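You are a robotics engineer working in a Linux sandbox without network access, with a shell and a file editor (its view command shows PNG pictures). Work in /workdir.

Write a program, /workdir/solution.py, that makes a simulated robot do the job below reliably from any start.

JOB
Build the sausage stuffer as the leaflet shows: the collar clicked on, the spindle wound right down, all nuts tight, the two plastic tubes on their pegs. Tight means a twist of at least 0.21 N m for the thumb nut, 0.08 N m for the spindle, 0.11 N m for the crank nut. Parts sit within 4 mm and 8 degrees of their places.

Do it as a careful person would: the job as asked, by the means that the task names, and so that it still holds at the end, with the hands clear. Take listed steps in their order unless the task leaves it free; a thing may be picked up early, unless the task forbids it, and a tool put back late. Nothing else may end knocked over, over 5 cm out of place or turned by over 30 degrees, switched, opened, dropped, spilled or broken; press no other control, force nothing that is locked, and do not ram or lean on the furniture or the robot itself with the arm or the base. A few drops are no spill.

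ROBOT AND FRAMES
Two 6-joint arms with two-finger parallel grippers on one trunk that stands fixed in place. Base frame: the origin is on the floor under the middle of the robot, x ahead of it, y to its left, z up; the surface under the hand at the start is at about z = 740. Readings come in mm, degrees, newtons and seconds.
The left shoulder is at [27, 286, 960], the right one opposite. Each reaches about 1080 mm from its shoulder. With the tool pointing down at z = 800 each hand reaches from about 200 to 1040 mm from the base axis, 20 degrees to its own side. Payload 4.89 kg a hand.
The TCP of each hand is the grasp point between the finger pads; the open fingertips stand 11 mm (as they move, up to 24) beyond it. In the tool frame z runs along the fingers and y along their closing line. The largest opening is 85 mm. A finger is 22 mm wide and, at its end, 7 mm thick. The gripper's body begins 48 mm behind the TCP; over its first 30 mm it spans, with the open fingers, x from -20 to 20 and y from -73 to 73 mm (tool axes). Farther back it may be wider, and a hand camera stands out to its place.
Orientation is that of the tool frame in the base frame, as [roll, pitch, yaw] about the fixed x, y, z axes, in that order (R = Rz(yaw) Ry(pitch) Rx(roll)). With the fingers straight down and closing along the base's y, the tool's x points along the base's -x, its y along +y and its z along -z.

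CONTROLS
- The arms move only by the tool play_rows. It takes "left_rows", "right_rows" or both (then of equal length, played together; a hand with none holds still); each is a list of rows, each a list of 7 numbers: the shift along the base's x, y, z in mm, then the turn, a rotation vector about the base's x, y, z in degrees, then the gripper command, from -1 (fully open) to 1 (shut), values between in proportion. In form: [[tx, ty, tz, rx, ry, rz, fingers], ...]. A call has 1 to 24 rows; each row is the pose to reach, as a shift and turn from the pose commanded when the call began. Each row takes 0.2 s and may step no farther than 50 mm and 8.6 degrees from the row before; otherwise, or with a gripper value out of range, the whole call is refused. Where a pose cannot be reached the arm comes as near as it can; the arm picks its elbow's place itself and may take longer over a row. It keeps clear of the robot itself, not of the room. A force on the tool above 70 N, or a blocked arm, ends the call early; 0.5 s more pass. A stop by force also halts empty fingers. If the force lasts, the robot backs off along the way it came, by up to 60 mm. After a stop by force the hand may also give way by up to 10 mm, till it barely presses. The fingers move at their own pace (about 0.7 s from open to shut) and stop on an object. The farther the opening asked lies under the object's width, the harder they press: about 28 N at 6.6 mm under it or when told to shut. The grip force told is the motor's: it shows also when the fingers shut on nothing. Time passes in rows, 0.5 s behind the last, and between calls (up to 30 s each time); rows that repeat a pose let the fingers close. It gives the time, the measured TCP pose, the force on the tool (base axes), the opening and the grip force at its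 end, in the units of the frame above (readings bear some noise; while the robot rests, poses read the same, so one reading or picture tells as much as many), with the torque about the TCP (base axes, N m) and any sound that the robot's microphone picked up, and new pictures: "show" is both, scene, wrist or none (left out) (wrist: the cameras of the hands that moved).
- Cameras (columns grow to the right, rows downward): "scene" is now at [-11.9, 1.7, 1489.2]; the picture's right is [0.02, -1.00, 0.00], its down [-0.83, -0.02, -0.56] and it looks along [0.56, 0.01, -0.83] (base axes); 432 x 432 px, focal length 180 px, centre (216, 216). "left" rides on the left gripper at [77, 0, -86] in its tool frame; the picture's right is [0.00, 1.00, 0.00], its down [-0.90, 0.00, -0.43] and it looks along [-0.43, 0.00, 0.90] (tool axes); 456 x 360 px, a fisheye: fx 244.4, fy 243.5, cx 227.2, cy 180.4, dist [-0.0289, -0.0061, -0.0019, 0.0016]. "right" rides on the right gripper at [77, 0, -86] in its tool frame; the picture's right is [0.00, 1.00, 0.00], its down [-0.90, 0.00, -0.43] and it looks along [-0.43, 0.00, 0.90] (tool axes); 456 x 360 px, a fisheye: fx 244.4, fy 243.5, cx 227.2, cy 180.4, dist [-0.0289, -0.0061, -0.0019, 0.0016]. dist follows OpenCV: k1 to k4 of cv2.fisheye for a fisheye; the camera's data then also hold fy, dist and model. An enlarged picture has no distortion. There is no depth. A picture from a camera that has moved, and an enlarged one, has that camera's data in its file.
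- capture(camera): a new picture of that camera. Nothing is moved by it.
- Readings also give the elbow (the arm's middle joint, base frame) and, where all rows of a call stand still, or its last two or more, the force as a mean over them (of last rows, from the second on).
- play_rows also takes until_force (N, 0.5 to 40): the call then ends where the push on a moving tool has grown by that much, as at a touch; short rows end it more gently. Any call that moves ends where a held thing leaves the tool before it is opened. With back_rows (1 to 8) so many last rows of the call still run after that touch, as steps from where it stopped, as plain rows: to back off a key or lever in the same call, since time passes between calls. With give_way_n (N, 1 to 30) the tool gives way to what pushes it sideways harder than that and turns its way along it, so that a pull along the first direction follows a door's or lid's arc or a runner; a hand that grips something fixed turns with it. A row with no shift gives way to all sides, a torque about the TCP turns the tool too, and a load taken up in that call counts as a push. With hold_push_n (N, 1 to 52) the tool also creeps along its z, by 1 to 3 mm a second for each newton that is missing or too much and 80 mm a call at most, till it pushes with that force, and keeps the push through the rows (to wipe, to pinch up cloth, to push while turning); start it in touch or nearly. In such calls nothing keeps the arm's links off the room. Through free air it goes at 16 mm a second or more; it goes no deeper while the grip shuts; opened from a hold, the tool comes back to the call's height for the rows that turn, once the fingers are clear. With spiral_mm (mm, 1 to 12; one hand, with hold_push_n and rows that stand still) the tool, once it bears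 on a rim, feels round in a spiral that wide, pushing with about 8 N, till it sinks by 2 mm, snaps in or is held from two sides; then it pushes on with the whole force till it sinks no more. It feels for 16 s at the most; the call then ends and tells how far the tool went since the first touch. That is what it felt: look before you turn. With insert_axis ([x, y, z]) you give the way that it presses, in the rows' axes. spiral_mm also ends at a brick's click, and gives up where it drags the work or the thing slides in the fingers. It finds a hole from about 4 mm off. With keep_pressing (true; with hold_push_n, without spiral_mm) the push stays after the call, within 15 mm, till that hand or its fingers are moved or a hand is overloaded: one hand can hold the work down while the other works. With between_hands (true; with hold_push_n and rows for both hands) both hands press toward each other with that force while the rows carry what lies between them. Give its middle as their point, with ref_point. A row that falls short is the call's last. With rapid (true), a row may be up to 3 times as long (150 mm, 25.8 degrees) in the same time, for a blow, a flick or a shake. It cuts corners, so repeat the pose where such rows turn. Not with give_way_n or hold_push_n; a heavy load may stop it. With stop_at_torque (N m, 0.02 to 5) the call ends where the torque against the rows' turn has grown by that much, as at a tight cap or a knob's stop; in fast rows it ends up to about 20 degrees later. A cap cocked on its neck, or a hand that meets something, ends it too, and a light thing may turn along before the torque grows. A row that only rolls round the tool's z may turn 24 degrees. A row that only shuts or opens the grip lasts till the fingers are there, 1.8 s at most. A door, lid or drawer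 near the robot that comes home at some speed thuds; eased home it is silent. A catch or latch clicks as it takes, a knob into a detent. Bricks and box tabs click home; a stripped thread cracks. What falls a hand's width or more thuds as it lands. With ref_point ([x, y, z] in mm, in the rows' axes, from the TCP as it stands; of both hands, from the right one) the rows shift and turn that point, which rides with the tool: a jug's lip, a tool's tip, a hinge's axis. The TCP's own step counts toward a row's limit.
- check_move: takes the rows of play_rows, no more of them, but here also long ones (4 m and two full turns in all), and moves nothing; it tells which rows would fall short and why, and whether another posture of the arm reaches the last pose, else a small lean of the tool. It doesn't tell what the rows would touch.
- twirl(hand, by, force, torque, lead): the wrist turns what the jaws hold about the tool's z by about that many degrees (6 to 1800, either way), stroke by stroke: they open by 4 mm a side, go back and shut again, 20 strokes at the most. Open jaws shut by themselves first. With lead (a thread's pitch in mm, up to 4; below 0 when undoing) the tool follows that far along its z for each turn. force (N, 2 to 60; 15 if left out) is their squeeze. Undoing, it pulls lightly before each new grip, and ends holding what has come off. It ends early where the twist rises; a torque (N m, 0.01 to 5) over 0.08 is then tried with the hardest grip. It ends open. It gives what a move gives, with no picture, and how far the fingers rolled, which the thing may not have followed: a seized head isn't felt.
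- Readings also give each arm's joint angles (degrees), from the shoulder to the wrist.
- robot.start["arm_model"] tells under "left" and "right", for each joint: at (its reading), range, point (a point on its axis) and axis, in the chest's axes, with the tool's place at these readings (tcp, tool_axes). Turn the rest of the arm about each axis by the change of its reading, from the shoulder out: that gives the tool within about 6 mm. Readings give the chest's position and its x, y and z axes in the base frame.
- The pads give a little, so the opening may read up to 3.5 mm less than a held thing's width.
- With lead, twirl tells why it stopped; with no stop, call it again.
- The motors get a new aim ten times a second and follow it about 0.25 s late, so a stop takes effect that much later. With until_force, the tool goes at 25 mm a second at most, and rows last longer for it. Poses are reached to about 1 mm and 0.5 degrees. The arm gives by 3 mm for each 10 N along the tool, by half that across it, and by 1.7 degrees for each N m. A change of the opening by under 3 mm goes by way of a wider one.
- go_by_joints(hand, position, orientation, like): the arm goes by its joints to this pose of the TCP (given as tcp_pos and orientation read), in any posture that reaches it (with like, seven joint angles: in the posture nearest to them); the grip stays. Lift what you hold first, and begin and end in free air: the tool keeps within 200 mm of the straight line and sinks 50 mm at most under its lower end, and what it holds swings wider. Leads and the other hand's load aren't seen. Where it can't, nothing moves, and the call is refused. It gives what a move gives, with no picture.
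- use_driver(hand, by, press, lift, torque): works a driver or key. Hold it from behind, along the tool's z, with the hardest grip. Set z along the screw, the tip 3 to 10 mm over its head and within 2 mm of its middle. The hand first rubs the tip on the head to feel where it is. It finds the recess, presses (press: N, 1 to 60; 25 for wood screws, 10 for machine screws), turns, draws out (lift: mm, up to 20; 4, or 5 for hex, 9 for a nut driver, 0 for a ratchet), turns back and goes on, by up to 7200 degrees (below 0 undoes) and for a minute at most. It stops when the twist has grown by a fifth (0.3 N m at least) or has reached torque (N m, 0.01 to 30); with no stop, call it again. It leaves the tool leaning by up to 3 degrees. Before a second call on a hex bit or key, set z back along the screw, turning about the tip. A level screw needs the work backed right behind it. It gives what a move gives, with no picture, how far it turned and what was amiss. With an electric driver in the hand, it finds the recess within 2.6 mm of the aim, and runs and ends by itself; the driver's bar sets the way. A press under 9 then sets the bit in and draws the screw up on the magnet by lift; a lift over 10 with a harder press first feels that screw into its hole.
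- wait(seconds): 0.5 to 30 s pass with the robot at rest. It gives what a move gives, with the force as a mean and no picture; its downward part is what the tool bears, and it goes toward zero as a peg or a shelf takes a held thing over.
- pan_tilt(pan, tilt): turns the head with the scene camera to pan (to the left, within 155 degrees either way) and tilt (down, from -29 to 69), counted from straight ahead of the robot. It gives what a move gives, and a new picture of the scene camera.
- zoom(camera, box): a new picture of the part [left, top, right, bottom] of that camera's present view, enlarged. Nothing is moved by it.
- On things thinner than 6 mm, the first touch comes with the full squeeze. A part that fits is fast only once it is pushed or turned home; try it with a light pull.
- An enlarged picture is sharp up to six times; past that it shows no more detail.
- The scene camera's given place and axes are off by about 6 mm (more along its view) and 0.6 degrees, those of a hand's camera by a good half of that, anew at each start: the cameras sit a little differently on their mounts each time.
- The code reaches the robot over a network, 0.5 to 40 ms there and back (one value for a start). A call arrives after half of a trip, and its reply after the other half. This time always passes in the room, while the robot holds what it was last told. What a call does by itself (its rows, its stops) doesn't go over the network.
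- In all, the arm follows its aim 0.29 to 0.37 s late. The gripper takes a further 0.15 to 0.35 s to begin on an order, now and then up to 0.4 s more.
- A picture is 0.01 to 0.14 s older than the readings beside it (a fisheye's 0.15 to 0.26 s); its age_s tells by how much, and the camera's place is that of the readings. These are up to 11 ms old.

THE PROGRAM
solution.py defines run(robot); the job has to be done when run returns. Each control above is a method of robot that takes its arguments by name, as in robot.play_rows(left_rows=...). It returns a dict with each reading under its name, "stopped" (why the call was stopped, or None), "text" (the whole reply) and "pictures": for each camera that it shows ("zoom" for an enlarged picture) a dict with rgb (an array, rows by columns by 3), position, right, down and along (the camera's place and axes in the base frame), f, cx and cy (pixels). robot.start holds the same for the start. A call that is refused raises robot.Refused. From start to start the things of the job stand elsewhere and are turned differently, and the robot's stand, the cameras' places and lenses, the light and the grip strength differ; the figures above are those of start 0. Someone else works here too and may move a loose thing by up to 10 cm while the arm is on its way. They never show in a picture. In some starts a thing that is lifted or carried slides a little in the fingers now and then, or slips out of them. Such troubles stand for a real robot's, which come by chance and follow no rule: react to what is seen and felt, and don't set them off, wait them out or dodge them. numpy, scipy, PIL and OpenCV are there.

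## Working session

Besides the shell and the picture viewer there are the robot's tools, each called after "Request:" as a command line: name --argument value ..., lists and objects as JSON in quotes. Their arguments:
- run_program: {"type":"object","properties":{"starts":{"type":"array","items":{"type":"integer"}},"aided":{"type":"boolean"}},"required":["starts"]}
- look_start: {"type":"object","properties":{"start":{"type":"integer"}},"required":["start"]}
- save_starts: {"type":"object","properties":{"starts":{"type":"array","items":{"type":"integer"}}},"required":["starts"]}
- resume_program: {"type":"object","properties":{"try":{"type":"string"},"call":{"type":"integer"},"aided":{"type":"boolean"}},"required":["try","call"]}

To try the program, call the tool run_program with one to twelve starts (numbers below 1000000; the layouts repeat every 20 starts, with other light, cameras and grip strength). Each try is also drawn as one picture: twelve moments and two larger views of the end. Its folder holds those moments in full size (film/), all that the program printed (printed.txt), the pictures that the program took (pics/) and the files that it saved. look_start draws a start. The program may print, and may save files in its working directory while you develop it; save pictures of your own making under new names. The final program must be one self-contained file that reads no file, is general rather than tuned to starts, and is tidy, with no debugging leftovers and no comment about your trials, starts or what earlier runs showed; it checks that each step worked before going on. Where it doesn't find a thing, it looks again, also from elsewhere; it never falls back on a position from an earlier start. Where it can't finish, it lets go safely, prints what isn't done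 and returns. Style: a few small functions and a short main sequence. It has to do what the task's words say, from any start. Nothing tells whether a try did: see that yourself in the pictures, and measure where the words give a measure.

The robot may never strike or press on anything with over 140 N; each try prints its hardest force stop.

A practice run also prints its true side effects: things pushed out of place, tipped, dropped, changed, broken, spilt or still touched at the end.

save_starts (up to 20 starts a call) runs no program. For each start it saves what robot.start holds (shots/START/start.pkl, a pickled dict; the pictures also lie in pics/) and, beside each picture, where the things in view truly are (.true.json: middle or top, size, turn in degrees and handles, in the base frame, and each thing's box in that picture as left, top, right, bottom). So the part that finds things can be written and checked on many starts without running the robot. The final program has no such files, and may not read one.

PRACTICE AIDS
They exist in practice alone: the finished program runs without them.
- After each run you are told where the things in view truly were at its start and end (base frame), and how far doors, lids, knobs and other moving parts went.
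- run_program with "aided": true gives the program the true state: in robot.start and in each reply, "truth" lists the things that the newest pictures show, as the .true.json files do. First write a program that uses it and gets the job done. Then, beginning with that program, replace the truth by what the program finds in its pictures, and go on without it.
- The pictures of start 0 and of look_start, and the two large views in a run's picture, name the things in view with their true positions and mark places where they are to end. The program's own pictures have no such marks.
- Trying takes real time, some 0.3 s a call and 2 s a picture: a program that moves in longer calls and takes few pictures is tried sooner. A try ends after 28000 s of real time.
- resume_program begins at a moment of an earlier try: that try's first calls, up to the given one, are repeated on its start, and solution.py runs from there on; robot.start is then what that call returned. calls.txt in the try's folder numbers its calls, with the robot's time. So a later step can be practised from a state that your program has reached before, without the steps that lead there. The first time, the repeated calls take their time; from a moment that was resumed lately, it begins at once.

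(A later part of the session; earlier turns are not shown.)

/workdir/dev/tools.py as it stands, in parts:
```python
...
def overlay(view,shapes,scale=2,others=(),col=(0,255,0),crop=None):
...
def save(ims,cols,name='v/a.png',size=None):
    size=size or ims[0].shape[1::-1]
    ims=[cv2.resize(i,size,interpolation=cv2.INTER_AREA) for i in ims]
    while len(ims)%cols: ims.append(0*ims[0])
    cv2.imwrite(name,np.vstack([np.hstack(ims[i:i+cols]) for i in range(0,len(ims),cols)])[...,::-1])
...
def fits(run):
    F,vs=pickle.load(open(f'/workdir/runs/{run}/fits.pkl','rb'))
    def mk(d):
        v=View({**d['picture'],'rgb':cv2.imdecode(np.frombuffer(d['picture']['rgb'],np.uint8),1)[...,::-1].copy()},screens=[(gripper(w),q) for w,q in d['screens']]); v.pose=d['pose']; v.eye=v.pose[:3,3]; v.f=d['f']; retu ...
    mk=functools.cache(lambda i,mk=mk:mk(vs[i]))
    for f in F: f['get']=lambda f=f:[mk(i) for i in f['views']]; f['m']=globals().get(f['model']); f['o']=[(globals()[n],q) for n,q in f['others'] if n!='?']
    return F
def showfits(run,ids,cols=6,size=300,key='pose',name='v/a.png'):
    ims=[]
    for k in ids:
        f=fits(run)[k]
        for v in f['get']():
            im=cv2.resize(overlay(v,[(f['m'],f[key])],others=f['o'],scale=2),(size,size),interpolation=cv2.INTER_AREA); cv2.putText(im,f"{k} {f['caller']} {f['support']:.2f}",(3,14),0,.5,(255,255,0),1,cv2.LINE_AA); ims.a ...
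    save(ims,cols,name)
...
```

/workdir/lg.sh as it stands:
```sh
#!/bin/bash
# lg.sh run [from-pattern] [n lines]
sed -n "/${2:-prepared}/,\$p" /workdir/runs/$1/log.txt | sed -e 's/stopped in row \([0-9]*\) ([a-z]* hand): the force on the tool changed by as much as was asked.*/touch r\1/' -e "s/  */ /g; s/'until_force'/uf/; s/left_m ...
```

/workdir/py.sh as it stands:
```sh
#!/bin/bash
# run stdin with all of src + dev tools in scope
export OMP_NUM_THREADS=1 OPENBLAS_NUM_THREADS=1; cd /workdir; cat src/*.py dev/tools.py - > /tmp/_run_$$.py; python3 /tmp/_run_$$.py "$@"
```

```bash
cd /workdir && ./lg.sh 025_start209 "===== 8 spacer" 120 200 | grep -vE "> (recover|put|hover|check_host|take|approach)" | grep -vE "r \[.*-> .* w 40" | head -60
```

```text
 413 802.1 ===== 8 spacer
 413 802.1 > locate spacer
 419 811.0 fit#166 measure SPACER sup 0.81 moved [ 0.7 1.2 0. 0.2 -0.3 0.1] at [ 660.1 -255. 747.2] tilt 0.1
 421 815.0 11r [ 32.8 -17.1 -76.9 15.9 15.6 -32.7] r -> [ 659.4 -256.3 905.9] F [-0.3 -0.5 1. ] w 29.8 0.1 
 421 815.0 grip cost 0.0 lean 0 open 30 back 35 room 12 right
 422 815.0 fit#167 take SPACER sup 0.82 moved [0.1 0. 0. 0. 0.1 0. ] at [ 660.2 -255. 747.2] tilt 0.1
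 422 815.0 fit#168 take SPACER sup 0.75 moved [ 0. 0. 0. -0. 0. 0.] at [ 660.1 -254.9 747.2] tilt 0.1
 423 817.6 9r [ 0.7 1.5 -37.5 -0.1 -0.1 -0. ] r {uf: 4.0} -> [ 659.5 -252.4 866.5] F [-0.6 -0.2 0.3] w 29.8 0.1 
 424 819.2 2r [0. 0. 0. 0. 0. 0.] r -> [ 659.5 -252.5 866.5] F [ 0. -0.2 -0.6] w 14.8 31.1 
 425 820.8 4r [ 0. 0. 30. 0. 0. 0.] r -> [ 660.2 -254.4 896.8] F [ 1. 0.8 -1.1] w 14.8 31.0 
 427 825.0 17r [-107.4 163.5 151.1 0.2 0.3 58.7] r -> [ 552.5 -89.4 1047.9] F [ 0.4 0.2 -1.2] w 14.8 30.5 
 428 825.0 fit#169 check_host BASE sup 0.67 moved [ 0. -0.2 0. -0. 0. -0.1] at [560.5 -17.4 739.3] tilt 0.0
 429 825.0 fit#170 check_load SPACER sup 0.49 moved [-5.2 -1.3 0.6 0.7 -2.2 0.2] at [560. -90.9 928. ] tilt 2.3
 430 826.3 2r [ -0.3 -1.6 -12.2 0.6 2.2 0.5] r -> [ 553.4 -91.4 1036. ] F [-0.6 -0.5 -0.2] w 14.8 30.8 
 431 827.2 1r [-1. 0.8 -0.3 0. 0. 0. ] r -> [ 551.3 -90.7 1036.3] F [ 0.3 0.8 -0.2] w 14.8 31.5 
 432 828.0 1r [ 1.1 0.3 -0.6 0. 0. 0. ] r -> [ 552.7 -89.9 1035.7] F [-0.7 -0.1 -0.5] w 14.8 31.0 
 433 828.9 1r [ 0.1 -0.7 0. 0. 0. 0. ] r -> [ 552.7 -90.2 1035.6] F [ 0.6 0.2 -0.2] w 14.8 31.1 
 433 828.9 place [555.1 -91. 755.3] final lean 2 misfit 0.4 0.3
 433 828.9 > feed
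 434 830.7 6r [ 0. 0. -8.9 0. 0. 0. ] r {uf: 4.0} -> [ 553. -90.7 1026.9] F [ 0.3 0.6 -1.9] w 14.8 31.1 
 435 834.5 24r [ 0. 0. -117.2 0. 0. 0. ] r {uf: 4.0} -> [553.4 -90. 959.6] F [0.1 0.4 0.4] w 14.8 30.7 STOP touch r16
 436 843.5 2r [0. 0. 0. 0. 0. 0.] r {push: 9, , 'spiral_mm': 4} -> [567.1 -90.7 879.2] F [-0.2 0.3 0.1] w 14.8 30.7  the right tool went since the first touch: [12.7, -0.7, -75.1]
 437 844.9 5r [ 0. 0. -7. 0. 0. 0.] r {uf: 4.0} -> [567.1 -90.5 877.1] F [ 0.2 0.5 -0.3] w 14.8 30.9 STOP touch r4
 437 844.9 fed to 2.4
 438 846.8 6r [0. 0. 0. 0. 0. 0.] r {push: 10, } -> [567.2 -90.4 867.6] F [-1.4 0.6 2.3] w 14.8 31.1 
 439 848.0 2r [0. 0. 0. 0. 0. 0.] r -> [567.3 -91.4 865.7] F [ 0.3 0.4 -0.3] w 23.2 0.2 
 440 849.3 3r [-1.7 -0. 35. 0. 0. 0. ] r -> [565.2 -91.5 900.3] F [-0.5 -0.4 1. ] w 23.2 0.1 
 440 849.3 > locate spacer
 446 856.0 fit#171 measure SPACER sup 0.13 moved [ 3.1 1.9 3. 0.9 -1.3 -12. ] at [558.2 -89.1 758.4] tilt 1.6
 446 856.0 fit#172 measure SPACER sup 0.14 moved [ 1.9 2.4 1.8 1.5 -0.6 -9.6] at [557. -88.6 761.1] tilt 1.6
 446 856.0 fit#173 measure SPACER sup 0.17 moved [ 1.3 2.2 -0.6 1.7 -0.3 -4.6] at [556.4 -88.9 762.7] tilt 1.7
 446 856.0 fit#174 measure SPACER sup 0.13 moved [ 3.1 1.9 3. 0.9 -1.3 -12. ] at [558.2 -89.1 758.4] tilt 1.6
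 446 856.0 fit#175 measure SPACER sup 0.36 moved [ 1.3 1.4 -5.7 -0.6 0.2 0.7] at [573.8 -92.2 753.3] tilt 9.1
 448 868.1 9r [ -0.3 46.9 -46.3 -24.4 -2.9 -9.2] r -> [545.5 -81.9 945.2] F [-0.9 0.7 -0.5] w 30.1 0.0 
 448 868.1 grip cost 0.0 lean 9 open 30 back 75 room 1 right
 449 868.1 fit#176 take SPACER sup 0.17 moved [ 0. 0. 0. -0. 0.1 -0. ] at [573.9 -92.2 753.3] tilt 9.0
 449 868.1 TROUBLE take it has been moved
 450 869.4 2r [0. 0. 0. 0. 0. 0.] l -> [ 399.6 519.6 1088.7] F [-0.4 -0.2 -0.8] w 46.8 0.0 
 451 870.9 2r [0. 0. 0. 0. 0. 0.] r -> [545.5 -82.1 945.3] F [-0.4 0.2 0.4] w 37.4 0.0 
 452 872.2 3r [-5.2 2.2 34.5 0. 0. 0. ] r -> [540.2 -77.8 981.5] F [ 0.2 0.4 -0.5] w 37.4 0.0 
 452 872.2 > locate spacer
 458 879.0 fit#177 measure SPACER sup 0.14 moved [ 4.2 -1.5 3. -1. -2.1 -5.7] at [559.3 -92.5 758.4] tilt 2.3
 458 879.0 fit#178 measure SPACER sup 0.12 moved [ 2.8 0.7 1.3 0.7 -1.4 -9.8] at [557.9 -90.3 760.7] tilt 1.6
 458 879.0 fit#179 measure SPACER sup 0.15 moved [ 1. -0.3 0.6 0.3 -0.1 -1.5] at [556.1 -91.3 764. ] tilt 0.3
 458 879.0 fit#180 measure SPACER sup 0.34 moved [ 0.1 0.2 0.2 0.1 0.9 -0. ] at [574. -92.1 753.5] tilt 8.2
 458 879.0 fit#181 measure SPACER sup 0.31 moved [ 1.6 1.6 -1.2 0.7 0.4 0.9] at [571.2 -92. 755.7] tilt 12.5
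 460 892.6 15r [ 30.9 3.1 -44.7 -15.5 16.8 63.8] r -> [548.2 -81.8 947.5] F [-0.2 -0.2 0.5] w 30.4 0.0 
 460 892.6 grip cost 0.0 lean 8 open 30 back 75 room 1 right
 461 892.6 fit#182 take SPACER sup 0.20 moved [ 0. -0. 0. 0. 0.1 0. ] at [574. -92.1 753.5] tilt 8.1
 461 892.6 TROUBLE take it has been moved
 462 894.2 2r [0. 0. 0. 0. 0. 0.] l -> [ 399.6 519.6 1088.6] F [-0.1 0.1 0. ] w 54.1 0.0 
 463 895.7 2r [0. 0. 0. 0. 0. 0.] r -> [548.2 -81.8 947.5] F [-0.3 0.2 0.4] w 37.1 0.0 
 464 897.0 3r [-4.6 1.8 34.6 0. 0. 0. ] r -> [543.4 -80.2 983. ] F [ 0.3 -0.9 0.1] w 37.1 0.0 
 464 897.0 > locate spacer
 466 899.7 10r [ 5.2 -47.9 9.6 21.7 -0.8 25.4] r -> [ 549.5 -127.6 991.2] F [-0.3 -0.6 -0.9] w 39.9 0.0 
 469 903.8 17r [-31.5 43.1 1.4 0.1 -0.1 -90.3] r -> [517.5 -84.8 993.5] F [-0.7 -0.6 -0.1] w 39.9 0.1 
 470 903.8 fit#183 measure SPACER sup 0.13 moved [ 3.3 1.6 2.1 0.8 -1.3 -9.5] at [558.5 -89.4 757.5] tilt 1.5
 470 903.8 fit#184 measure SPACER sup 0.13 moved [ 2.8 1.7 -1. 0.9 -1.2 -13.3] at [557.9 -89.3 758.3] tilt 1.5
 470 903.8 fit#185 measure SPACER sup 0.15 moved [ 1.3 2. -0.6 1.2 -0.2 -10.4] at [556.4 -89. 762.8] tilt 1.2
 470 903.8 fit#186 measure SPACER sup 0.38 moved [-0.7 -0.2 0.5 0.3 1.6 -1.1] at [573.3 -92.3 754. ] tilt 6.6
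```

```bash
cd /workdir && ./py.sh <<'EOF'
showfits('025_start209',[168,170,175,176],4,400)
EOF
grep -h "check_load SPACER" runs/02[0-5]*/log.txt | cut -c1-140
```

```text
 368  699.5 fit#107 check_load SPACER sup 0.72 moved [-0.3 -0.4  0.3  0.2  0.   0. ] at [ 759.7 -298.8  776.2] tilt 0.2
 372  706.2 fit#109 check_load SPACER sup 0.72 moved [ 0.   0.1 -0.  -0.1  0.   0. ] at [661.8 -63.  928.2] tilt 0.6
 400  773.5 fit#116 check_load SPACER sup 0.75 moved [-0.5 -0.4  0.4  0.3 -0.4  0. ] at [ 759.8 -355.   776.8] tilt 0.2
 404  779.3 fit#118 check_load SPACER sup 0.72 moved [-0.4 -0.5  0.2  0.2  0.   0. ] at [ 669.3 -211.9  927.4] tilt 0.4
 282  507.4 fit#141 check_load SPACER sup 0.64 moved [-0.9  0.1  1.9 -0.2  0.4 -0. ] at [ 660.8 -300.2  776.5] tilt 0.7
 286  514.3 fit#143 check_load SPACER sup 0.64 moved [-0.1  0.1  0.3 -0.1  0.1  0. ] at [569.9 -65.  929.3] tilt 0.2
 325  637.0 fit#150 check_load SPACER sup 0.66 moved [-1.   0.3  1.3 -0.3  0.3 -0. ] at [ 661.6 -355.4  777.1] tilt 0.2
 329  643.1 fit#152 check_load SPACER sup 0.66 moved [-1.1  0.   1.4 -0.3  0.3 -0. ] at [ 569.1 -211.1  927.2] tilt 0.7
 263  444.1 fit#137 check_load SPACER sup 0.42 moved [ 0.4  0.   0.9  0.1  1.1 -0. ] at [ 708.4 -199.3  777.4] tilt 1.1
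 263  444.1 fit#138 check_load SPACER sup 0.30 moved [ 3.3 -0.4 -0.2  0.2  0.4  0.3] at [ 730.3 -199.8  782.4] tilt 9.6
 263  444.1 fit#139 check_load SPACER sup 0.45 moved [ 4.1 -0.   0.4  0.3  2.1 -0.1] at [ 708.7 -199.3  780. ] tilt 2.1
 263  444.1 fit#140 check_load SPACER sup 0.29 moved [-3.9 -0.2  1.   0.2 -1.4 -0.3] at [ 695.9 -199.5  781.2] tilt 8.6
 263  444.1 fit#141 check_load SPACER sup 0.26 moved [ 2.4 -0.3 -0.5  0.1  0.6  0.2] at [ 731.3 -199.6  777.7] tilt 9.4
 263  444.1 fit#142 check_load SPACER sup 0.47 moved [ 4.7 -0.1  0.8  0.4  2.3 -0.1] at [ 708.1 -199.4  774.5] tilt 2.3
 263  444.1 fit#143 check_load SPACER sup 0.30 moved [-5.5 -0.1  1.8  0.3 -1.  -0.3] at [ 697.4 -199.4  775.4] tilt 9.0
 263  444.1 fit#144 check_load SPACER sup 0.18 moved [ 4.7  0.  -0.4 -0.2  1.2 -0.2] at [ 728.9 -199.3  772.6] tilt 8.8
 263  444.1 fit#145 check_load SPACER sup 0.53 moved [ 5.1 -0.2  0.1  0.5  2.5 -0.1] at [ 707.7 -199.4  770.2] tilt 2.5
 263  444.1 fit#146 check_load SPACER sup 0.25 moved [-4.7 -0.   1.9  0.2 -1.4 -0.3] at [ 696.6 -199.3  770.3] tilt 8.6
 263  444.1 fit#147 check_load SPACER sup 0.35 moved [ 6.5 -1.2 -0.2  0.5  2.9  0.5] at [ 723.1 -200.5  782.3] tilt 7.1
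 263  444.1 fit#148 check_load SPACER sup 0.42 moved [-0.1  0.   0.7  0.1  0.6  0. ] at [ 708.9 -199.3  779.6] tilt 0.6
 263  444.1 fit#149 check_load SPACER sup 0.28 moved [-2.6 -0.9 -0.4  0.4 -0.8 -0.5] at [ 690.5 -200.2  782.6] tilt 9.2
 263  444.1 fit#150 check_load SPACER sup 0.29 moved [ 9.5 -0.2  0.   0.   3.4  0. ] at [ 720.1 -199.5  777.1] tilt 6.6
 263  444.1 fit#151 check_load SPACER sup 0.42 moved [ 0.7 -0.   1.4  0.3  1.2  0. ] at [ 708.  -199.3  774. ] tilt 1.2
 263  444.1 fit#152 check_load SPACER sup 0.27 moved [-1.7 -0.9 -0.5  0.4 -1.  -0.4] at [ 689.6 -200.2  777.6] tilt 9.0
 263  444.1 fit#153 check_load SPACER sup 0.33 moved [ 5.7  1.  -0.5 -0.3  1.4 -0.3] at [ 723.9 -198.3  772.6] tilt 8.6
 263  444.1 fit#154 check_load SPACER sup 0.48 moved [ 1.5 -0.1  2.1  0.4  1.5  0. ] at [ 707.2 -199.4  768.2] tilt 1.6
 263  444.1 fit#155 check_load SPACER sup 0.24 moved [-2.  -0.9 -0.2  0.4 -1.3 -0.4] at [ 689.9 -200.1  772.3] tilt 8.7
 263  444.1 fit#156 check_load SPACER sup 0.41 moved [ 9.6  0.2 -0.1  0.1  3.5  0.1] at [ 716.  -199.1  782.3] tilt 6.5
 263  444.1 fit#157 check_load SPACER sup 0.38 moved [ 0.7  0.4  2.  -0.2  1.4 -0. ] at [ 704.  -198.9  778.4] tilt 1.4
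 263  444.1 fit#158 check_load SPACER sup 0.24 moved [-1.3 -1.2  0.8  0.5  0.6 -0.7] at [ 685.2 -200.4  781.3] tilt 10.7
 263  444.1 fit#159 check_load SPACER sup 0.44 moved [9.4 0.2 0.2 0.2 3.4 0.2] at [ 716.3 -199.1  777. ] tilt 6.6
 263  444.1 fit#160 check_load SPACER sup 0.39 moved [-0.7  0.2  1.4 -0.1  0.8 -0. ] at [ 705.4 -199.1  774. ] tilt 0.8
 263  444.1 fit#161 check_load SPACER sup 0.22 moved [-0.7 -1.2  0.5  0.5 -0.  -0.6] at [ 684.6 -200.5  776.6] tilt 10.0
 263  444.1 fit#162 check_load SPACER sup 0.45 moved [ 8.7  0.2 -0.1  0.1  3.4  0.1] at [ 716.9 -199.   772.2] tilt 6.6
 263  444.1 fit#163 check_load SPACER sup 0.46 moved [-2.6 -0.1  2.5  0.3 -0.   0.1] at [ 707.4 -199.4  767.9] tilt 0.1
 263  444.1 fit#164 check_load SPACER sup 0.21 moved [-0.1 -1.4  0.6  0.6 -0.  -0.8] at [ 684.  -200.6  771.5] tilt 10.0
 267  452.8 fit#166 check_load SPACER sup 0.61 moved [ 1.3  0.2  0.5 -0.   0.8 -0. ] at [593.2  49.6 928.8] tilt 0.8
 298  534.1 fit#173 check_load SPACER sup 0.74 moved [-0.3 -0.1  0.3  0.6  0.   0. ] at [ 709.4 -253.1  777. ] tilt 0.6
 302  540.2 fit#175 check_load SPACER sup 0.73 moved [-0.3 -0.1 -0.3  0.5 -0.1 -0. ] at [ 591.7 -100.6  929. ] tilt 0.6
 347  563.3 fit#102 check_load SPACER sup 0.61 moved [-0.   0.2  0.7 -0.2 -0.3 -0. ] at [446.5  34.5 928.2] tilt 0.2
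 377  609.0 fit#111 check_load SPACER sup 0.68 moved [-1.9 -0.1  1.4 -0.1  0.1  0. ] at [ 434.3 -113.9  926.7] tilt 0.2
 667 1155.0 fit#197 check_load SPACER sup 0.64 moved [-0.3  0.   0.2 -0.  -0.4 -0. ] at [580.5  94.1 927.9] tilt 0.3
 698 1214.4 fit#206 check_load SPACER sup 0.58 moved [-0.1  0.2 -0.6 -0.1 -0.6  0. ] at [578.9 -52.4 931.8] tilt 0.6
 396  762.9 fit#161 check_load SPACER sup 0.75 moved [ 0.4 -0.4  0.   0.3  0.1 -0. ] at [568.3  54.2 927.7] tilt 0.6
 429  825.0 fit#170 check_load SPACER sup 0.49 moved [-5.2 -1.3  0.6  0.7 -2.2  0.2] at [560.  -90.9 928. ] tilt 2.3
 324  553.8 fit#103 check_load SPACER sup 0.73 moved [-0.5  0.5  0.3  0.   0.   0. ] at [ 628.2 -109.7  927.5] tilt 0.4
 356  603.2 fit#112 check_load SPACER sup 0.78 moved [ 0.1 -0.3 -0.4  0.3 -0.2  0. ] at [ 647.7 -259.1  930.1] tilt 0.6
 316  558.2 fit#99 check_load SPACER sup 0.65 moved [-0.4 -0.   0.6  0.3 -0.1 -0. ] at [ 474.8 -150.1  926.9] tilt 0.2
 350  625.2 fit#108 check_load SPACER sup 0.69 moved [ 0.  -0.2  0.1  0.2  0.2 -0. ] at [491.2  -3.3 927.6] tilt 0.2
 524  954.2 fit#221 check_load SPACER sup 0.72 moved [ 0.3  0.3  0.2  0.1  0.4 -0. ] at [497.6  41.8 928.3] tilt 0.7
 556 1003.0 fit#230 check_load SPACER sup 0.67 moved [-0.3  0.2  0.7  0.2  0.2 -0. ] at [ 500.6 -107.6  927.9] tilt 0.3
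 292  498.8 fit#95 check_load SPACER sup 0.70 moved [-0.4 -0.1  0.7 -0.4  0.1  0. ] at [567.4 -88.9 926.3] tilt 0.3
 330  574.6 fit#104 check_load SPACER sup 0.59 moved [ 1.2 -0.  -0.6 -0.5  0.2  0. ] at [ 565.4 -237.7  928.3] tilt 0.4
 296  532.8 fit#124 check_load SPACER sup 0.71 moved [-0.4  0.   0.2 -0.2  0.3  0. ] at [670.9 -63.8 928.3] tilt 0.3
 417  719.9 fit#152 check_load SPACER sup 0.71 moved [-0.2  0.2  0.6 -0.2  0.4  0. ] at [ 667.9 -212.7  927.4] tilt 0.4
```

View /workdir/v/a.png

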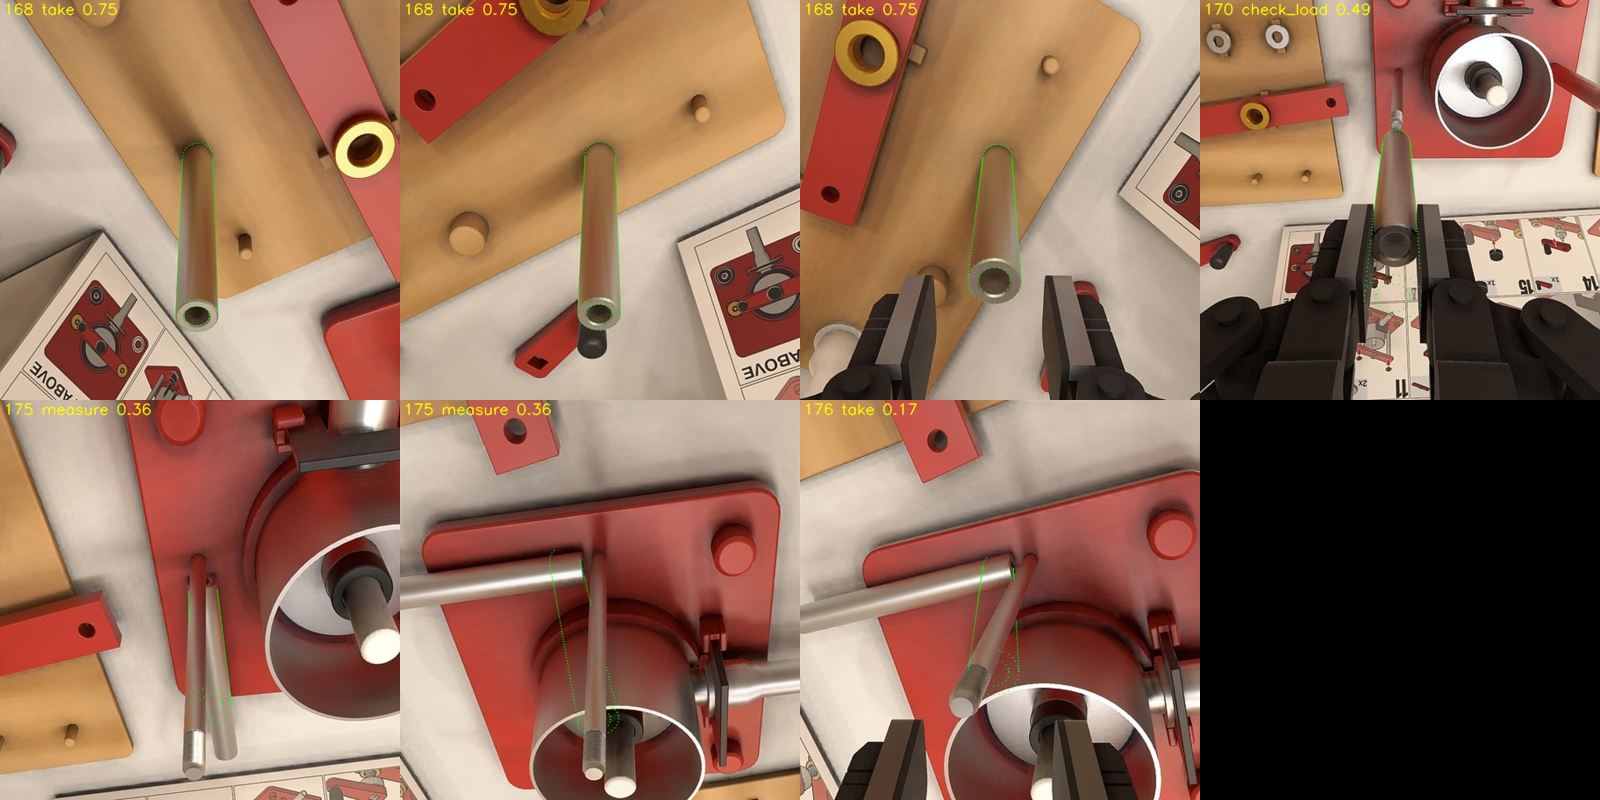

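```bash
cd /workdir && for s in 210 207; do ./lg.sh 025_start$s "===== 4 seal" 400 200 | sed '/===== 5/,$d' | grep -E "fit#|place|fed|TROUBLE|grip cost|done" | awk '/measure/{n++; if(n>22 && n%6) next} {print}' | head -42; echo; done; for s in 200 211 212 213 214 218 209; do grep "done seal " runs/025_start$s/log.txt | head -1; done
```

```text
 250 464.9 fit#78 measure SEAL sup 0.93 moved [ 0.1 -0.2 -0.3 0.8 0.1 -0.1] at [391. 354.7 744.9] tilt 7.0
 252 471.7 grip cost 0.0 lean 7 open 22 back 35 room 12 left
 253 471.7 fit#79 take SEAL sup 0.89 moved [-0. -0. 0. 0. 0.2 -0. ] at [391. 354.6 745. ] tilt 7.0
 253 471.7 fit#80 take SEAL sup 0.83 moved [-0. -0. 0.1 0.2 0.2 -0.1] at [391. 354.6 745. ] tilt 6.8
 260 486.5 fit#81 check_host BARREL sup 0.64 moved [ 0.9 0.9 0. -0. -0. 0.1] at [554.8 -96. 756. ] tilt 0.1
 261 486.5 fit#82 check_load SEAL sup 0.80 moved [ 0.1 -1.2 -0.3 -0.5 0.3 0. ] at [555.2 -94.8 859.1] tilt 0.2
 263 488.9 place [553.9 -96.8 766.7] final lean 0 misfit 0.2 0.2
 264 490.8 fed to 74.7
 272 503.3 fit#83 measure SEAL sup 0.74 moved [ 0.8 0.1 5.7 -4.7 4.8 -3.1] at [554.7 -96.7 772.5] tilt 6.7
 272 503.3 fit#84 measure SEAL sup 0.74 moved [ 0.8 0.1 1.7 -4.7 4.8 -3. ] at [554.7 -96.7 772.5] tilt 6.8
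 272 503.3 fit#85 measure SEAL sup 0.74 moved [ 0.8 0.1 -2.3 -4.7 4.8 -1.8] at [554.7 -96.7 772.5] tilt 6.7
 272 503.3 fit#86 measure SEAL sup 0.24 moved [-0.8 0.2 0.6 -4. -5.2 -0.4] at [553.1 -96.5 839.4] tilt 6.5
 272 503.3 fit#87 measure SEAL sup 0.74 moved [ 0.8 0.1 5.7 -4.7 4.8 -3.1] at [554.7 -96.7 772.5] tilt 6.7
 275 511.7 TROUBLE approach there is no room to grip it
 283 525.7 fit#88 measure SEAL sup 0.79 moved [ 0.8 0.4 6.3 -5.2 4.8 -6.3] at [554.7 -96.4 773.1] tilt 7.1
 283 525.7 fit#89 measure SEAL sup 0.79 moved [ 0.8 0.4 2.3 -5.1 4.9 -3.8] at [554.7 -96.4 773.1] tilt 7.1
 283 525.7 fit#90 measure SEAL sup 0.79 moved [ 0.8 0.4 -1.7 -5.1 4.9 -4.2] at [554.7 -96.4 773.1] tilt 7.1
 283 525.7 fit#91 measure SEAL sup 0.22 moved [-1. 0.5 0.8 -3. -4.8 0. ] at [552.9 -96.3 839.5] tilt 5.7
 283 525.7 fit#92 measure SEAL sup 0.79 moved [-0. 0.3 0.6 -0.5 0.1 -0.9] at [554.7 -96.4 773. ] tilt 7.1
 286 534.0 TROUBLE approach there is no room to grip it
 294 548.1 fit#93 measure SEAL sup 0.79 moved [ 0.7 0.3 6.3 -5. 4.9 -7.1] at [554.6 -96.5 773. ] tilt 7.0
 294 548.1 fit#94 measure SEAL sup 0.79 moved [ 0.7 0.3 2.2 -5. 5. -4.8] at [554.6 -96.5 773. ] tilt 7.0
 294 548.1 fit#95 measure SEAL sup 0.78 moved [ 0.7 0.3 -1.8 -5. 4.9 -5.9] at [554.6 -96.5 773. ] tilt 7.0
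 294 548.1 fit#96 measure SEAL sup 0.25 moved [-0.8 0.5 0.4 -3.3 -3.5 1.5] at [553.1 -96.3 839.2] tilt 4.8
 294 548.1 fit#97 measure SEAL sup 0.78 moved [-0.1 -0.1 -0.1 0.2 0.1 0.7] at [554.6 -96.5 773. ] tilt 7.0
 297 556.8 TROUBLE approach there is no room to grip it
 305 570.7 fit#98 measure SEAL sup 0.74 moved [ 0.8 0.2 6.1 -4.8 4.7 -5. ] at [554.7 -96.6 772.8] tilt 6.8
 305 570.7 fit#99 measure SEAL sup 0.74 moved [ 0.8 0.2 2.1 -4.9 4.8 -3.6] at [554.7 -96.6 772.8] tilt 6.8
 305 570.7 fit#100 measure SEAL sup 0.74 moved [ 0.8 0.2 -1.9 -4.9 4.7 -3.9] at [554.7 -96.6 772.8] tilt 6.8
 305 570.7 fit#101 measure SEAL sup 0.24 moved [-0.7 0.4 0.5 -3.4 -4.5 0.6] at [553.1 -96.4 839.2] tilt 5.7
 305 570.7 fit#102 measure SEAL sup 0.74 moved [ 0.1 -0.1 -0.2 0.1 -0.2 0.7] at [554.7 -96.6 772.8] tilt 6.8
 308 579.0 TROUBLE approach there is no room to grip it
 317 593.5 fit#103 measure SEAL sup 0.69 moved [ 0.7 0.1 5.7 -4.6 4.3 -3.2] at [554.6 -96.7 772.4] tilt 6.3
 317 593.5 fit#105 measure SEAL sup 0.69 moved [ 0.7 0.1 -2.3 -4.5 4.3 -2.2] at [554.6 -96.7 772.4] tilt 6.3
 320 602.0 TROUBLE approach there is no room to grip it
 329 616.9 fit#111 measure SEAL sup 0.23 moved [-0.9 0.4 0.3 -3.5 -5.5 -1. ] at [552.9 -96.4 839.1] tilt 6.5
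 332 625.3 TROUBLE approach there is no room to grip it
 341 640.0 fit#117 measure SEAL sup 0.77 moved [ 0.1 0.1 0.5 0. 0. -0.9] at [554.7 -96.5 772.9] tilt 6.7
 344 648.2 TROUBLE approach there is no room to grip it
 355 670.7 TROUBLE approach there is no room to grip it
 363 684.1 fit#123 measure SEAL sup 0.81 moved [ 0.8 0.3 6. -5.1 4.8 -5.8] at [554.7 -96.5 772.7] tilt 7.0
 366 692.7 TROUBLE approach there is no room to grip it

 228 402.2 fit#96 measure SEAL sup 0.93 moved [-0.4 -0.3 -0.4 1.1 0.8 0.5] at [397.3 428.1 748.9] tilt 12.4
 231 410.2 grip cost 0.0 lean 12 open 22 back 35 room 12 left
 232 410.2 fit#97 take SEAL sup 0.85 moved [-0.1 -0.1 -0. 0. 0. 0. ] at [397.2 428. 748.8] tilt 12.4
 232 410.2 fit#98 take SEAL sup 0.80 moved [-0. -0.1 0. -0. 0.1 0. ] at [397.3 428. 748.9] tilt 12.4
 239 424.9 fit#99 check_host BARREL sup 0.67 moved [-0.2 0.2 -0. -0. 0. -0.1] at [579.7 19.7 756. ] tilt 0.2
 240 424.9 fit#100 check_load SEAL sup 0.86 moved [ 0.6 -0.7 0.3 -0.6 0. -0. ] at [577.2 20.9 858.5] tilt 0.9
 243 428.1 place [579.9 19.7 766.7] final lean 1 misfit 0.4 0.4
 245 430.4 fed to 71.2
 253 443.4 fit#101 measure SEAL sup 0.30 moved [ 0.4 -0.3 -0.3 2.5 -1.5 2.5] at [580.3 19.4 766.4] tilt 2.9
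 253 443.4 fit#102 measure SEAL sup 0.25 moved [ 0.7 0.1 -3. -1.3 -5.1 -3.5] at [580.5 19.8 767.7] tilt 5.3
 253 443.4 fit#103 measure SEAL sup 0.25 moved [-0. 0. -1.3 -0.4 -1.6 1.1] at [579.9 19.7 773.4] tilt 1.7
 253 443.4 fit#104 measure SEAL sup 0.22 moved [-0.7 0. -1.1 -0.9 -1.4 -2. ] at [579.2 19.7 837.6] tilt 1.6
 253 443.4 fit#105 measure SEAL sup 0.30 moved [ 0.4 -0.3 -0.3 2.5 -1.5 2.5] at [580.3 19.4 766.4] tilt 2.9
 253 443.4 fit#106 measure SEAL sup 0.28 moved [ 0.7 -0.2 0.4 2.7 -1.4 2.8] at [580.8 20. 764.4] tilt 5.0
 262 457.9 fit#107 find SEAL sup 0.18 moved [-0.4 0.4 -1.2 1.2 2.9 1.6] at [548. 19.4 768.2] tilt 1.9
 268 468.4 fit#108 measure SEAL sup 0.22 moved [ 3.5 -0.7 -1.7 -2.2 -1.2 -0.9] at [551.5 18.8 766.5] tilt 1.9
 268 468.4 fit#109 measure SEAL sup 0.18 moved [ 2.5 -0.4 -1.5 -0.7 -1.3 -0.3] at [553.7 19.6 764.8] tilt 5.5
 278 483.3 fit#110 find SEAL sup 0.60 moved [ 3.7 -0.7 -3.2 -2.9 -7.6 0.2] at [544.3 368.5 742.9] tilt 9.0
 284 494.2 fit#111 measure SEAL sup 0.38 moved [ 1.1 1.2 2.3 1.9 -3.5 0.2] at [545.4 369.8 745.2] tilt 6.3
 284 494.2 fit#112 measure SEAL sup 0.11 moved [-2.6 0.1 0.9 0.9 6.8 1.7] at [544.8 371.3 749.5] tilt 37.5
 293 506.8 fit#113 find SEAL sup 0.00 moved [0. 0. 0. 0. 0. 0.] at [593.3 8.4 744.2] tilt 3.5
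 300 519.4 fit#114 measure SEAL sup 0.00 moved [0. 0. 0. 0. 0. 0.] at [593.3 8.4 744.2] tilt 3.5
 300 519.4 fit#115 measure SEAL sup 0.48 moved [ 1. -1.2 -4.2 2.8 -3.6 1.2] at [595.8 11.8 740.1] tilt 14.8
 302 526.0 TROUBLE approach there is no room to grip it
 310 539.0 fit#116 measure SEAL sup 0.00 moved [0. 0. 0. 0. 0. 0.] at [595.8 11.8 740.1] tilt 14.8
 310 539.0 fit#117 measure SEAL sup 0.00 moved [0. 0. 0. 0. 0. 0.] at [593.2 16.5 734.7] tilt 29.1
 319 552.9 fit#118 find SEAL sup 0.33 moved [ 1.3 0.6 -3.8 -0.6 -6.9 -3.7] at [593.6 16. 757.4] tilt 23.9
 326 565.5 fit#119 measure SEAL sup 0.26 moved [ 0.3 1.2 -4. 1.3 -6.5 -0.9] at [593.9 17.2 753.3] tilt 27.8
 326 565.5 fit#120 measure SEAL sup 0.38 moved [-1.1 2.2 1.6 1.3 1.4 -0.5] at [589.4 10.7 753.2] tilt 7.4
 328 572.1 TROUBLE approach there is no room to grip it
 336 585.3 fit#121 measure SEAL sup 0.47 moved [-0.2 0.5 1.8 4.2 0.5 -0.3] at [589.2 11.2 755. ] tilt 11.7
 336 585.3 fit#122 measure SEAL sup 0.39 moved [ 0.4 0.5 1.4 -6.3 -5.6 0.8] at [590.1 9.3 755. ] tilt 2.3
 338 591.7 TROUBLE approach there is no room to grip it
 346 604.9 fit#123 measure SEAL sup 0.41 moved [-0.2 0.2 1.4 -2.8 4.7 -1. ] at [589. 11.4 756.5] tilt 10.4
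 346 604.9 fit#124 measure SEAL sup 0.30 moved [-0.9 0.7 2.1 -5.9 -4.3 -1.9] at [591.2 10.1 759. ] tilt 10.9
 348 611.2 TROUBLE approach there is no room to grip it
 356 624.2 fit#125 measure SEAL sup 0.44 moved [ 0.5 0.3 -0.4 2.8 2. -0.3] at [589.5 11.7 756.1] tilt 13.9
 358 630.6 TROUBLE approach there is no room to grip it
 366 643.7 fit#127 measure SEAL sup 0.35 moved [ 0. -0. 1. -3.9 -1.5 0.1] at [589.5 11.6 757. ] tilt 9.8
 368 650.0 TROUBLE approach there is no room to grip it
 378 669.2 TROUBLE approach there is no room to grip it
 395 695.9 fit#132 find SEAL sup 0.42 moved [ 0.9 -0.1 2.6 -0.9 -2. 3.4] at [584. 30.8 756.1] tilt 7.0

 264  431.1 done seal [-0.  -0.6  0.1] tilt 1.7 75s cpu 8
 242  417.2 done seal [1.9 1.4 1.1] tilt 2.3 44s cpu 4
 237  427.7 done seal [-0.8 -0.3  0.8] tilt 1.1 48s cpu 4
 442  816.4 done seal [-0.3 -0.9  3.3] tilt 1.3 42s cpu 4
 213  369.6 done seal [ 0.  -0.1  2.8] tilt 1.0 44s cpu 4
 214  394.0 done seal [-0.7 -0.6 -0.5] tilt 1.0 44s cpu 4
 316  633.5 done seal [ 1.  -0.3  1.4] tilt 0.8 52s cpu 4
```

```bash
cd /workdir && ./py.sh <<'EOF'
ims=[]
for run,ks in (('025_start210',[83]),('025_start207',[101]),('025_start213',[k for k,f in enumerate(fits('025_start213')) if f['model']=='SEAL' and f['caller']=='measure'][-1:]),('025_start214',[k for k,f in enumerate(fits('025_start214')) if f['model']=='SEAL' and f['caller']=='measure'][-1:])):
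    for k in ks:
        f=fits(run)[k]
        for v in f['get']():
            im=cv2.resize(overlay(v,[(f['m'],f['pose'])],others=f['o'],scale=2),(400,400),interpolation=cv2.INTER_AREA); cv2.putText(im,f"{run} {k} {f['support']:.2f}",(3,14),0,.5,(255,255,0),1,cv2.LINE_AA); ims.append(im)
save(ims,4)
EOF
cat src/c_vision.py
```

```text
# ---------------------------------------------------------------- measuring in pictures

def camera_pose(picture):
    axes = np.column_stack([picture["right"], picture["down"], picture["along"]])
    return pose_of(picture["position"], Rotation.from_matrix(axes).as_matrix())


class View:
    """An undistorted picture with its camera. `screens` are shapes that may stand in its way."""

    def __init__(self, picture, error=np.zeros(7), screens=()):
        self.picture, self.rgb, self.screens = picture, picture["rgb"], list(screens)
        self.centre = np.array([picture["cx"], picture["cy"]]) - 0.25
        self.correct(error)
        smooth = cv2.GaussianBlur(np.log(self.rgb.astype(np.float32) + 50), (0, 0), 0.8)
        self.slopes = [cv2.Sobel(smooth, cv2.CV_32F, *order, scale=1 / 8) for order in ((1, 0), (0, 1))]

    def correct(self, error):
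        """Allows for the camera's error: a shift, a turn and a change of focal length in percent."""
        self.pose = camera_pose(self.picture) @ nudged(np.eye(4), error[:6])
        self.eye, self.f = self.pose[:3, 3], self.picture["f"] * (1 + error[6] / 100)

    def project(self, points):
        local = (points - self.eye) @ self.pose[:3, :3]
        return self.centre + self.f * local[..., :2] / np.maximum(local[..., 2:], 1)

    def frames(self, pixels):
        return ((pixels > 3) & (pixels < np.array(self.rgb.shape[1::-1]) - 4)).all(-1)

    def shows(self, points, shapes):
        """Which points lie in the picture and are hidden by none of the (model, pose) shapes."""
        seen = self.frames(self.project(points))
        for model, pose in [*shapes, *self.screens]:
            if seen.any():
                seen[seen] = ~model.hides(pose, points[seen], self.eye)
        return seen

    def covered(self, shapes):
        """Which pixels the shapes cover."""
        covered = np.zeros(self.rgb.shape[:2], bool)
        for solid, pose in ((solid, pose) for model, pose in shapes for solid in model.solids):
            points = apply(pose @ solid.at, solid.skin)
            pixels = self.project(points)
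            framed = self.frames(pixels)
            if framed.any():
                dots = np.zeros(covered.shape, np.uint8)
                dots[tuple(np.rint(pixels[framed, ::-1]).astype(int).T)] = 1
                grain = solid.spacing * self.f / np.median(norm(points[framed] - self.eye, axis=1))
                covered |= cv2.dilate(dots, np.ones((2 * int(0.7 * grain) + 3,) * 2, np.uint8)) > 0
        return covered

    def normals(self, points, tangents):
        along = unit(self.project(points + 0.1 * tangents) - self.project(points))
        return np.stack([-along[..., 1], along[..., 0]], -1)

    def edge_strength(self, pixels, normals):
        """How strongly the picture changes across, and not along, lines with these normals."""
        gx, gy = (cv2.remap(slope, pixels.astype(np.float32), None, cv2.INTER_LINEAR) for slope in self.slopes)
        nx, ny = normals[:, None, None, 0], normals[:, None, None, 1]
        return np.maximum(norm(gx * nx + gy * ny, axis=-1) - norm(gy * nx - gx * ny, axis=-1), 0)

    def find_edges(self, points, tangents, reach):
        """For each point: the way that moves it across its edge, the way to the edge found (mm), and its weight."""
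        pixels, normals = self.project(points), self.normals(points, tangents)
        local = (points - self.eye) @ self.pose[:3, :3]
        scale = local[:, 2] / self.f
        reach = max(reach / scale.mean(), 1.2)
        offsets = np.arange(-int(2.2 * reach) - 2, int(2.2 * reach) + 3)
        strength = self.edge_strength(pixels[:, None] + offsets[:, None] * normals[:, None], normals)
        before, here, after = strength[:, :-2], strength[:, 1:-1], strength[:, 2:]
        merit = np.where((here > before) & (here >= after), here ** 2 / (here ** 2 + EDGE ** 2), 0)
        best = np.arange(len(points)), (merit * np.exp(-0.5 * (offsets[1:-1] / reach) ** 2)).argmax(1)
        fraction = 0.5 * (before - after)[best] / np.minimum((before - 2 * here + after)[best], -1e-9)
        gap = offsets[1:-1][best[1]] + fraction.clip(-0.5, 0.5)
        across = at_height(normals, -(normals * local[:, :2]).sum(1) / local[:, 2]) @ self.pose[:3, :3].T
        return across, gap * scale, merit[best] / (1 + (gap / reach) ** 2) ** 2


EDGE = 0.014
FREE = np.array([30, 30, 30, 30, 30, 30.0])
LEVEL = np.array([30, 30, 30, 0.01, 0.01, 30.0])


def visible_contour(model, pose, view, others=(), most=600):
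    """The model's edge points that the view shows, in the model's own frame."""
    points, tangents = model.contour(pose, view.eye)
    chosen = np.flatnonzero(view.frames(view.project(points)))
    chosen = chosen[::len(chosen) // (2 * most) + 1]
    chosen = chosen[view.shows(points[chosen], [(model, pose), *others])]
    return apply(inv(pose), points[chosen]), tangents[chosen] @ pose[:3, :3]


def visible_contours(model, pose, views, others=()):
    contours = [(view, *visible_contour(model, pose, view, others)) for view in views]
    return [contour for contour in contours if len(contour[1]) > 8]


def lever(points, across, pivot):
    """How a small shift (mm) and turn about the pivot (degrees) move the points across their edges."""
    return np.hstack([across, np.radians(np.cross(points - pivot, across))])


def fit(model, pose, views, others=(), slack=FREE, reaches=(3, 1.5, 0.8, 0.4), axes=np.eye(3)):
    """Moves a model onto the edges in the views; `slack` is how far it may stray along and about `axes`.

    Returns its pose and the share of its edges that were found.
    """
    start, support = pose, 0.0
    both = np.kron(np.eye(2), axes)
    stiffness = both @ np.diag(1 / slack ** 2) @ both.T
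    for reach in reaches:
        contours = visible_contours(model, pose, views, others)
        for _ in range(3 if contours else 0):
            matrix, pull, weights = stiffness.copy(), stiffness @ step_to(pose, start), []
            for view, points, tangents in contours:
                points = apply(pose, points)
                across, gap, weight = view.find_edges(points, tangents @ pose[:3, :3].T, reach)
                rows = lever(points, across, pose[:3, 3])
                matrix += rows.T * weight @ rows / reach ** 2
                pull += rows.T @ (weight * gap) / reach ** 2
                weights.append(weight)
            pose = nudged(pose, np.linalg.solve(matrix + 0.02 * np.eye(6) / reach ** 2, pull))
            support = np.concatenate(weights).mean()
    return pose, support


def calibrate(model, pose, views, slack=LEVEL):
    """Fits a thing's pose together with the error of the camera that took the views. Returns both."""
    start, error = pose, np.zeros(7)
    stiffness = 10 * np.diag(1 / np.r_[slack, 3, 3, 6, 0.4, 0.4, 0.4, 0.3] ** 2)
    for reach in (8, 5, 3, 2, 1, 0.7, 0.5):
        contours = visible_contours(model, pose, views)
        for _ in range(4):
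            matrix, pull = stiffness.copy(), stiffness @ np.r_[step_to(pose, start), -error]
            for view, points, tangents in contours:
                points = apply(pose, points)
                across, gap, weight = view.find_edges(points, tangents @ pose[:3, :3].T, reach)
                local, sideways = apply(inv(view.pose), points), across @ view.pose[:3, :3]
                rows = np.column_stack([lever(points, across, pose[:3, 3]), -lever(local, sideways, 0),
                                        (local * sideways)[:, :2].sum(1) / 100])
                matrix += rows.T * weight @ rows / reach ** 2
                pull += rows.T @ (weight * gap) / reach ** 2
            step = np.linalg.solve(matrix, pull)
            pose, error = nudged(pose, step[:6]), error + step[6:]
            for view in views:
                view.correct(error)
    return pose, error
```

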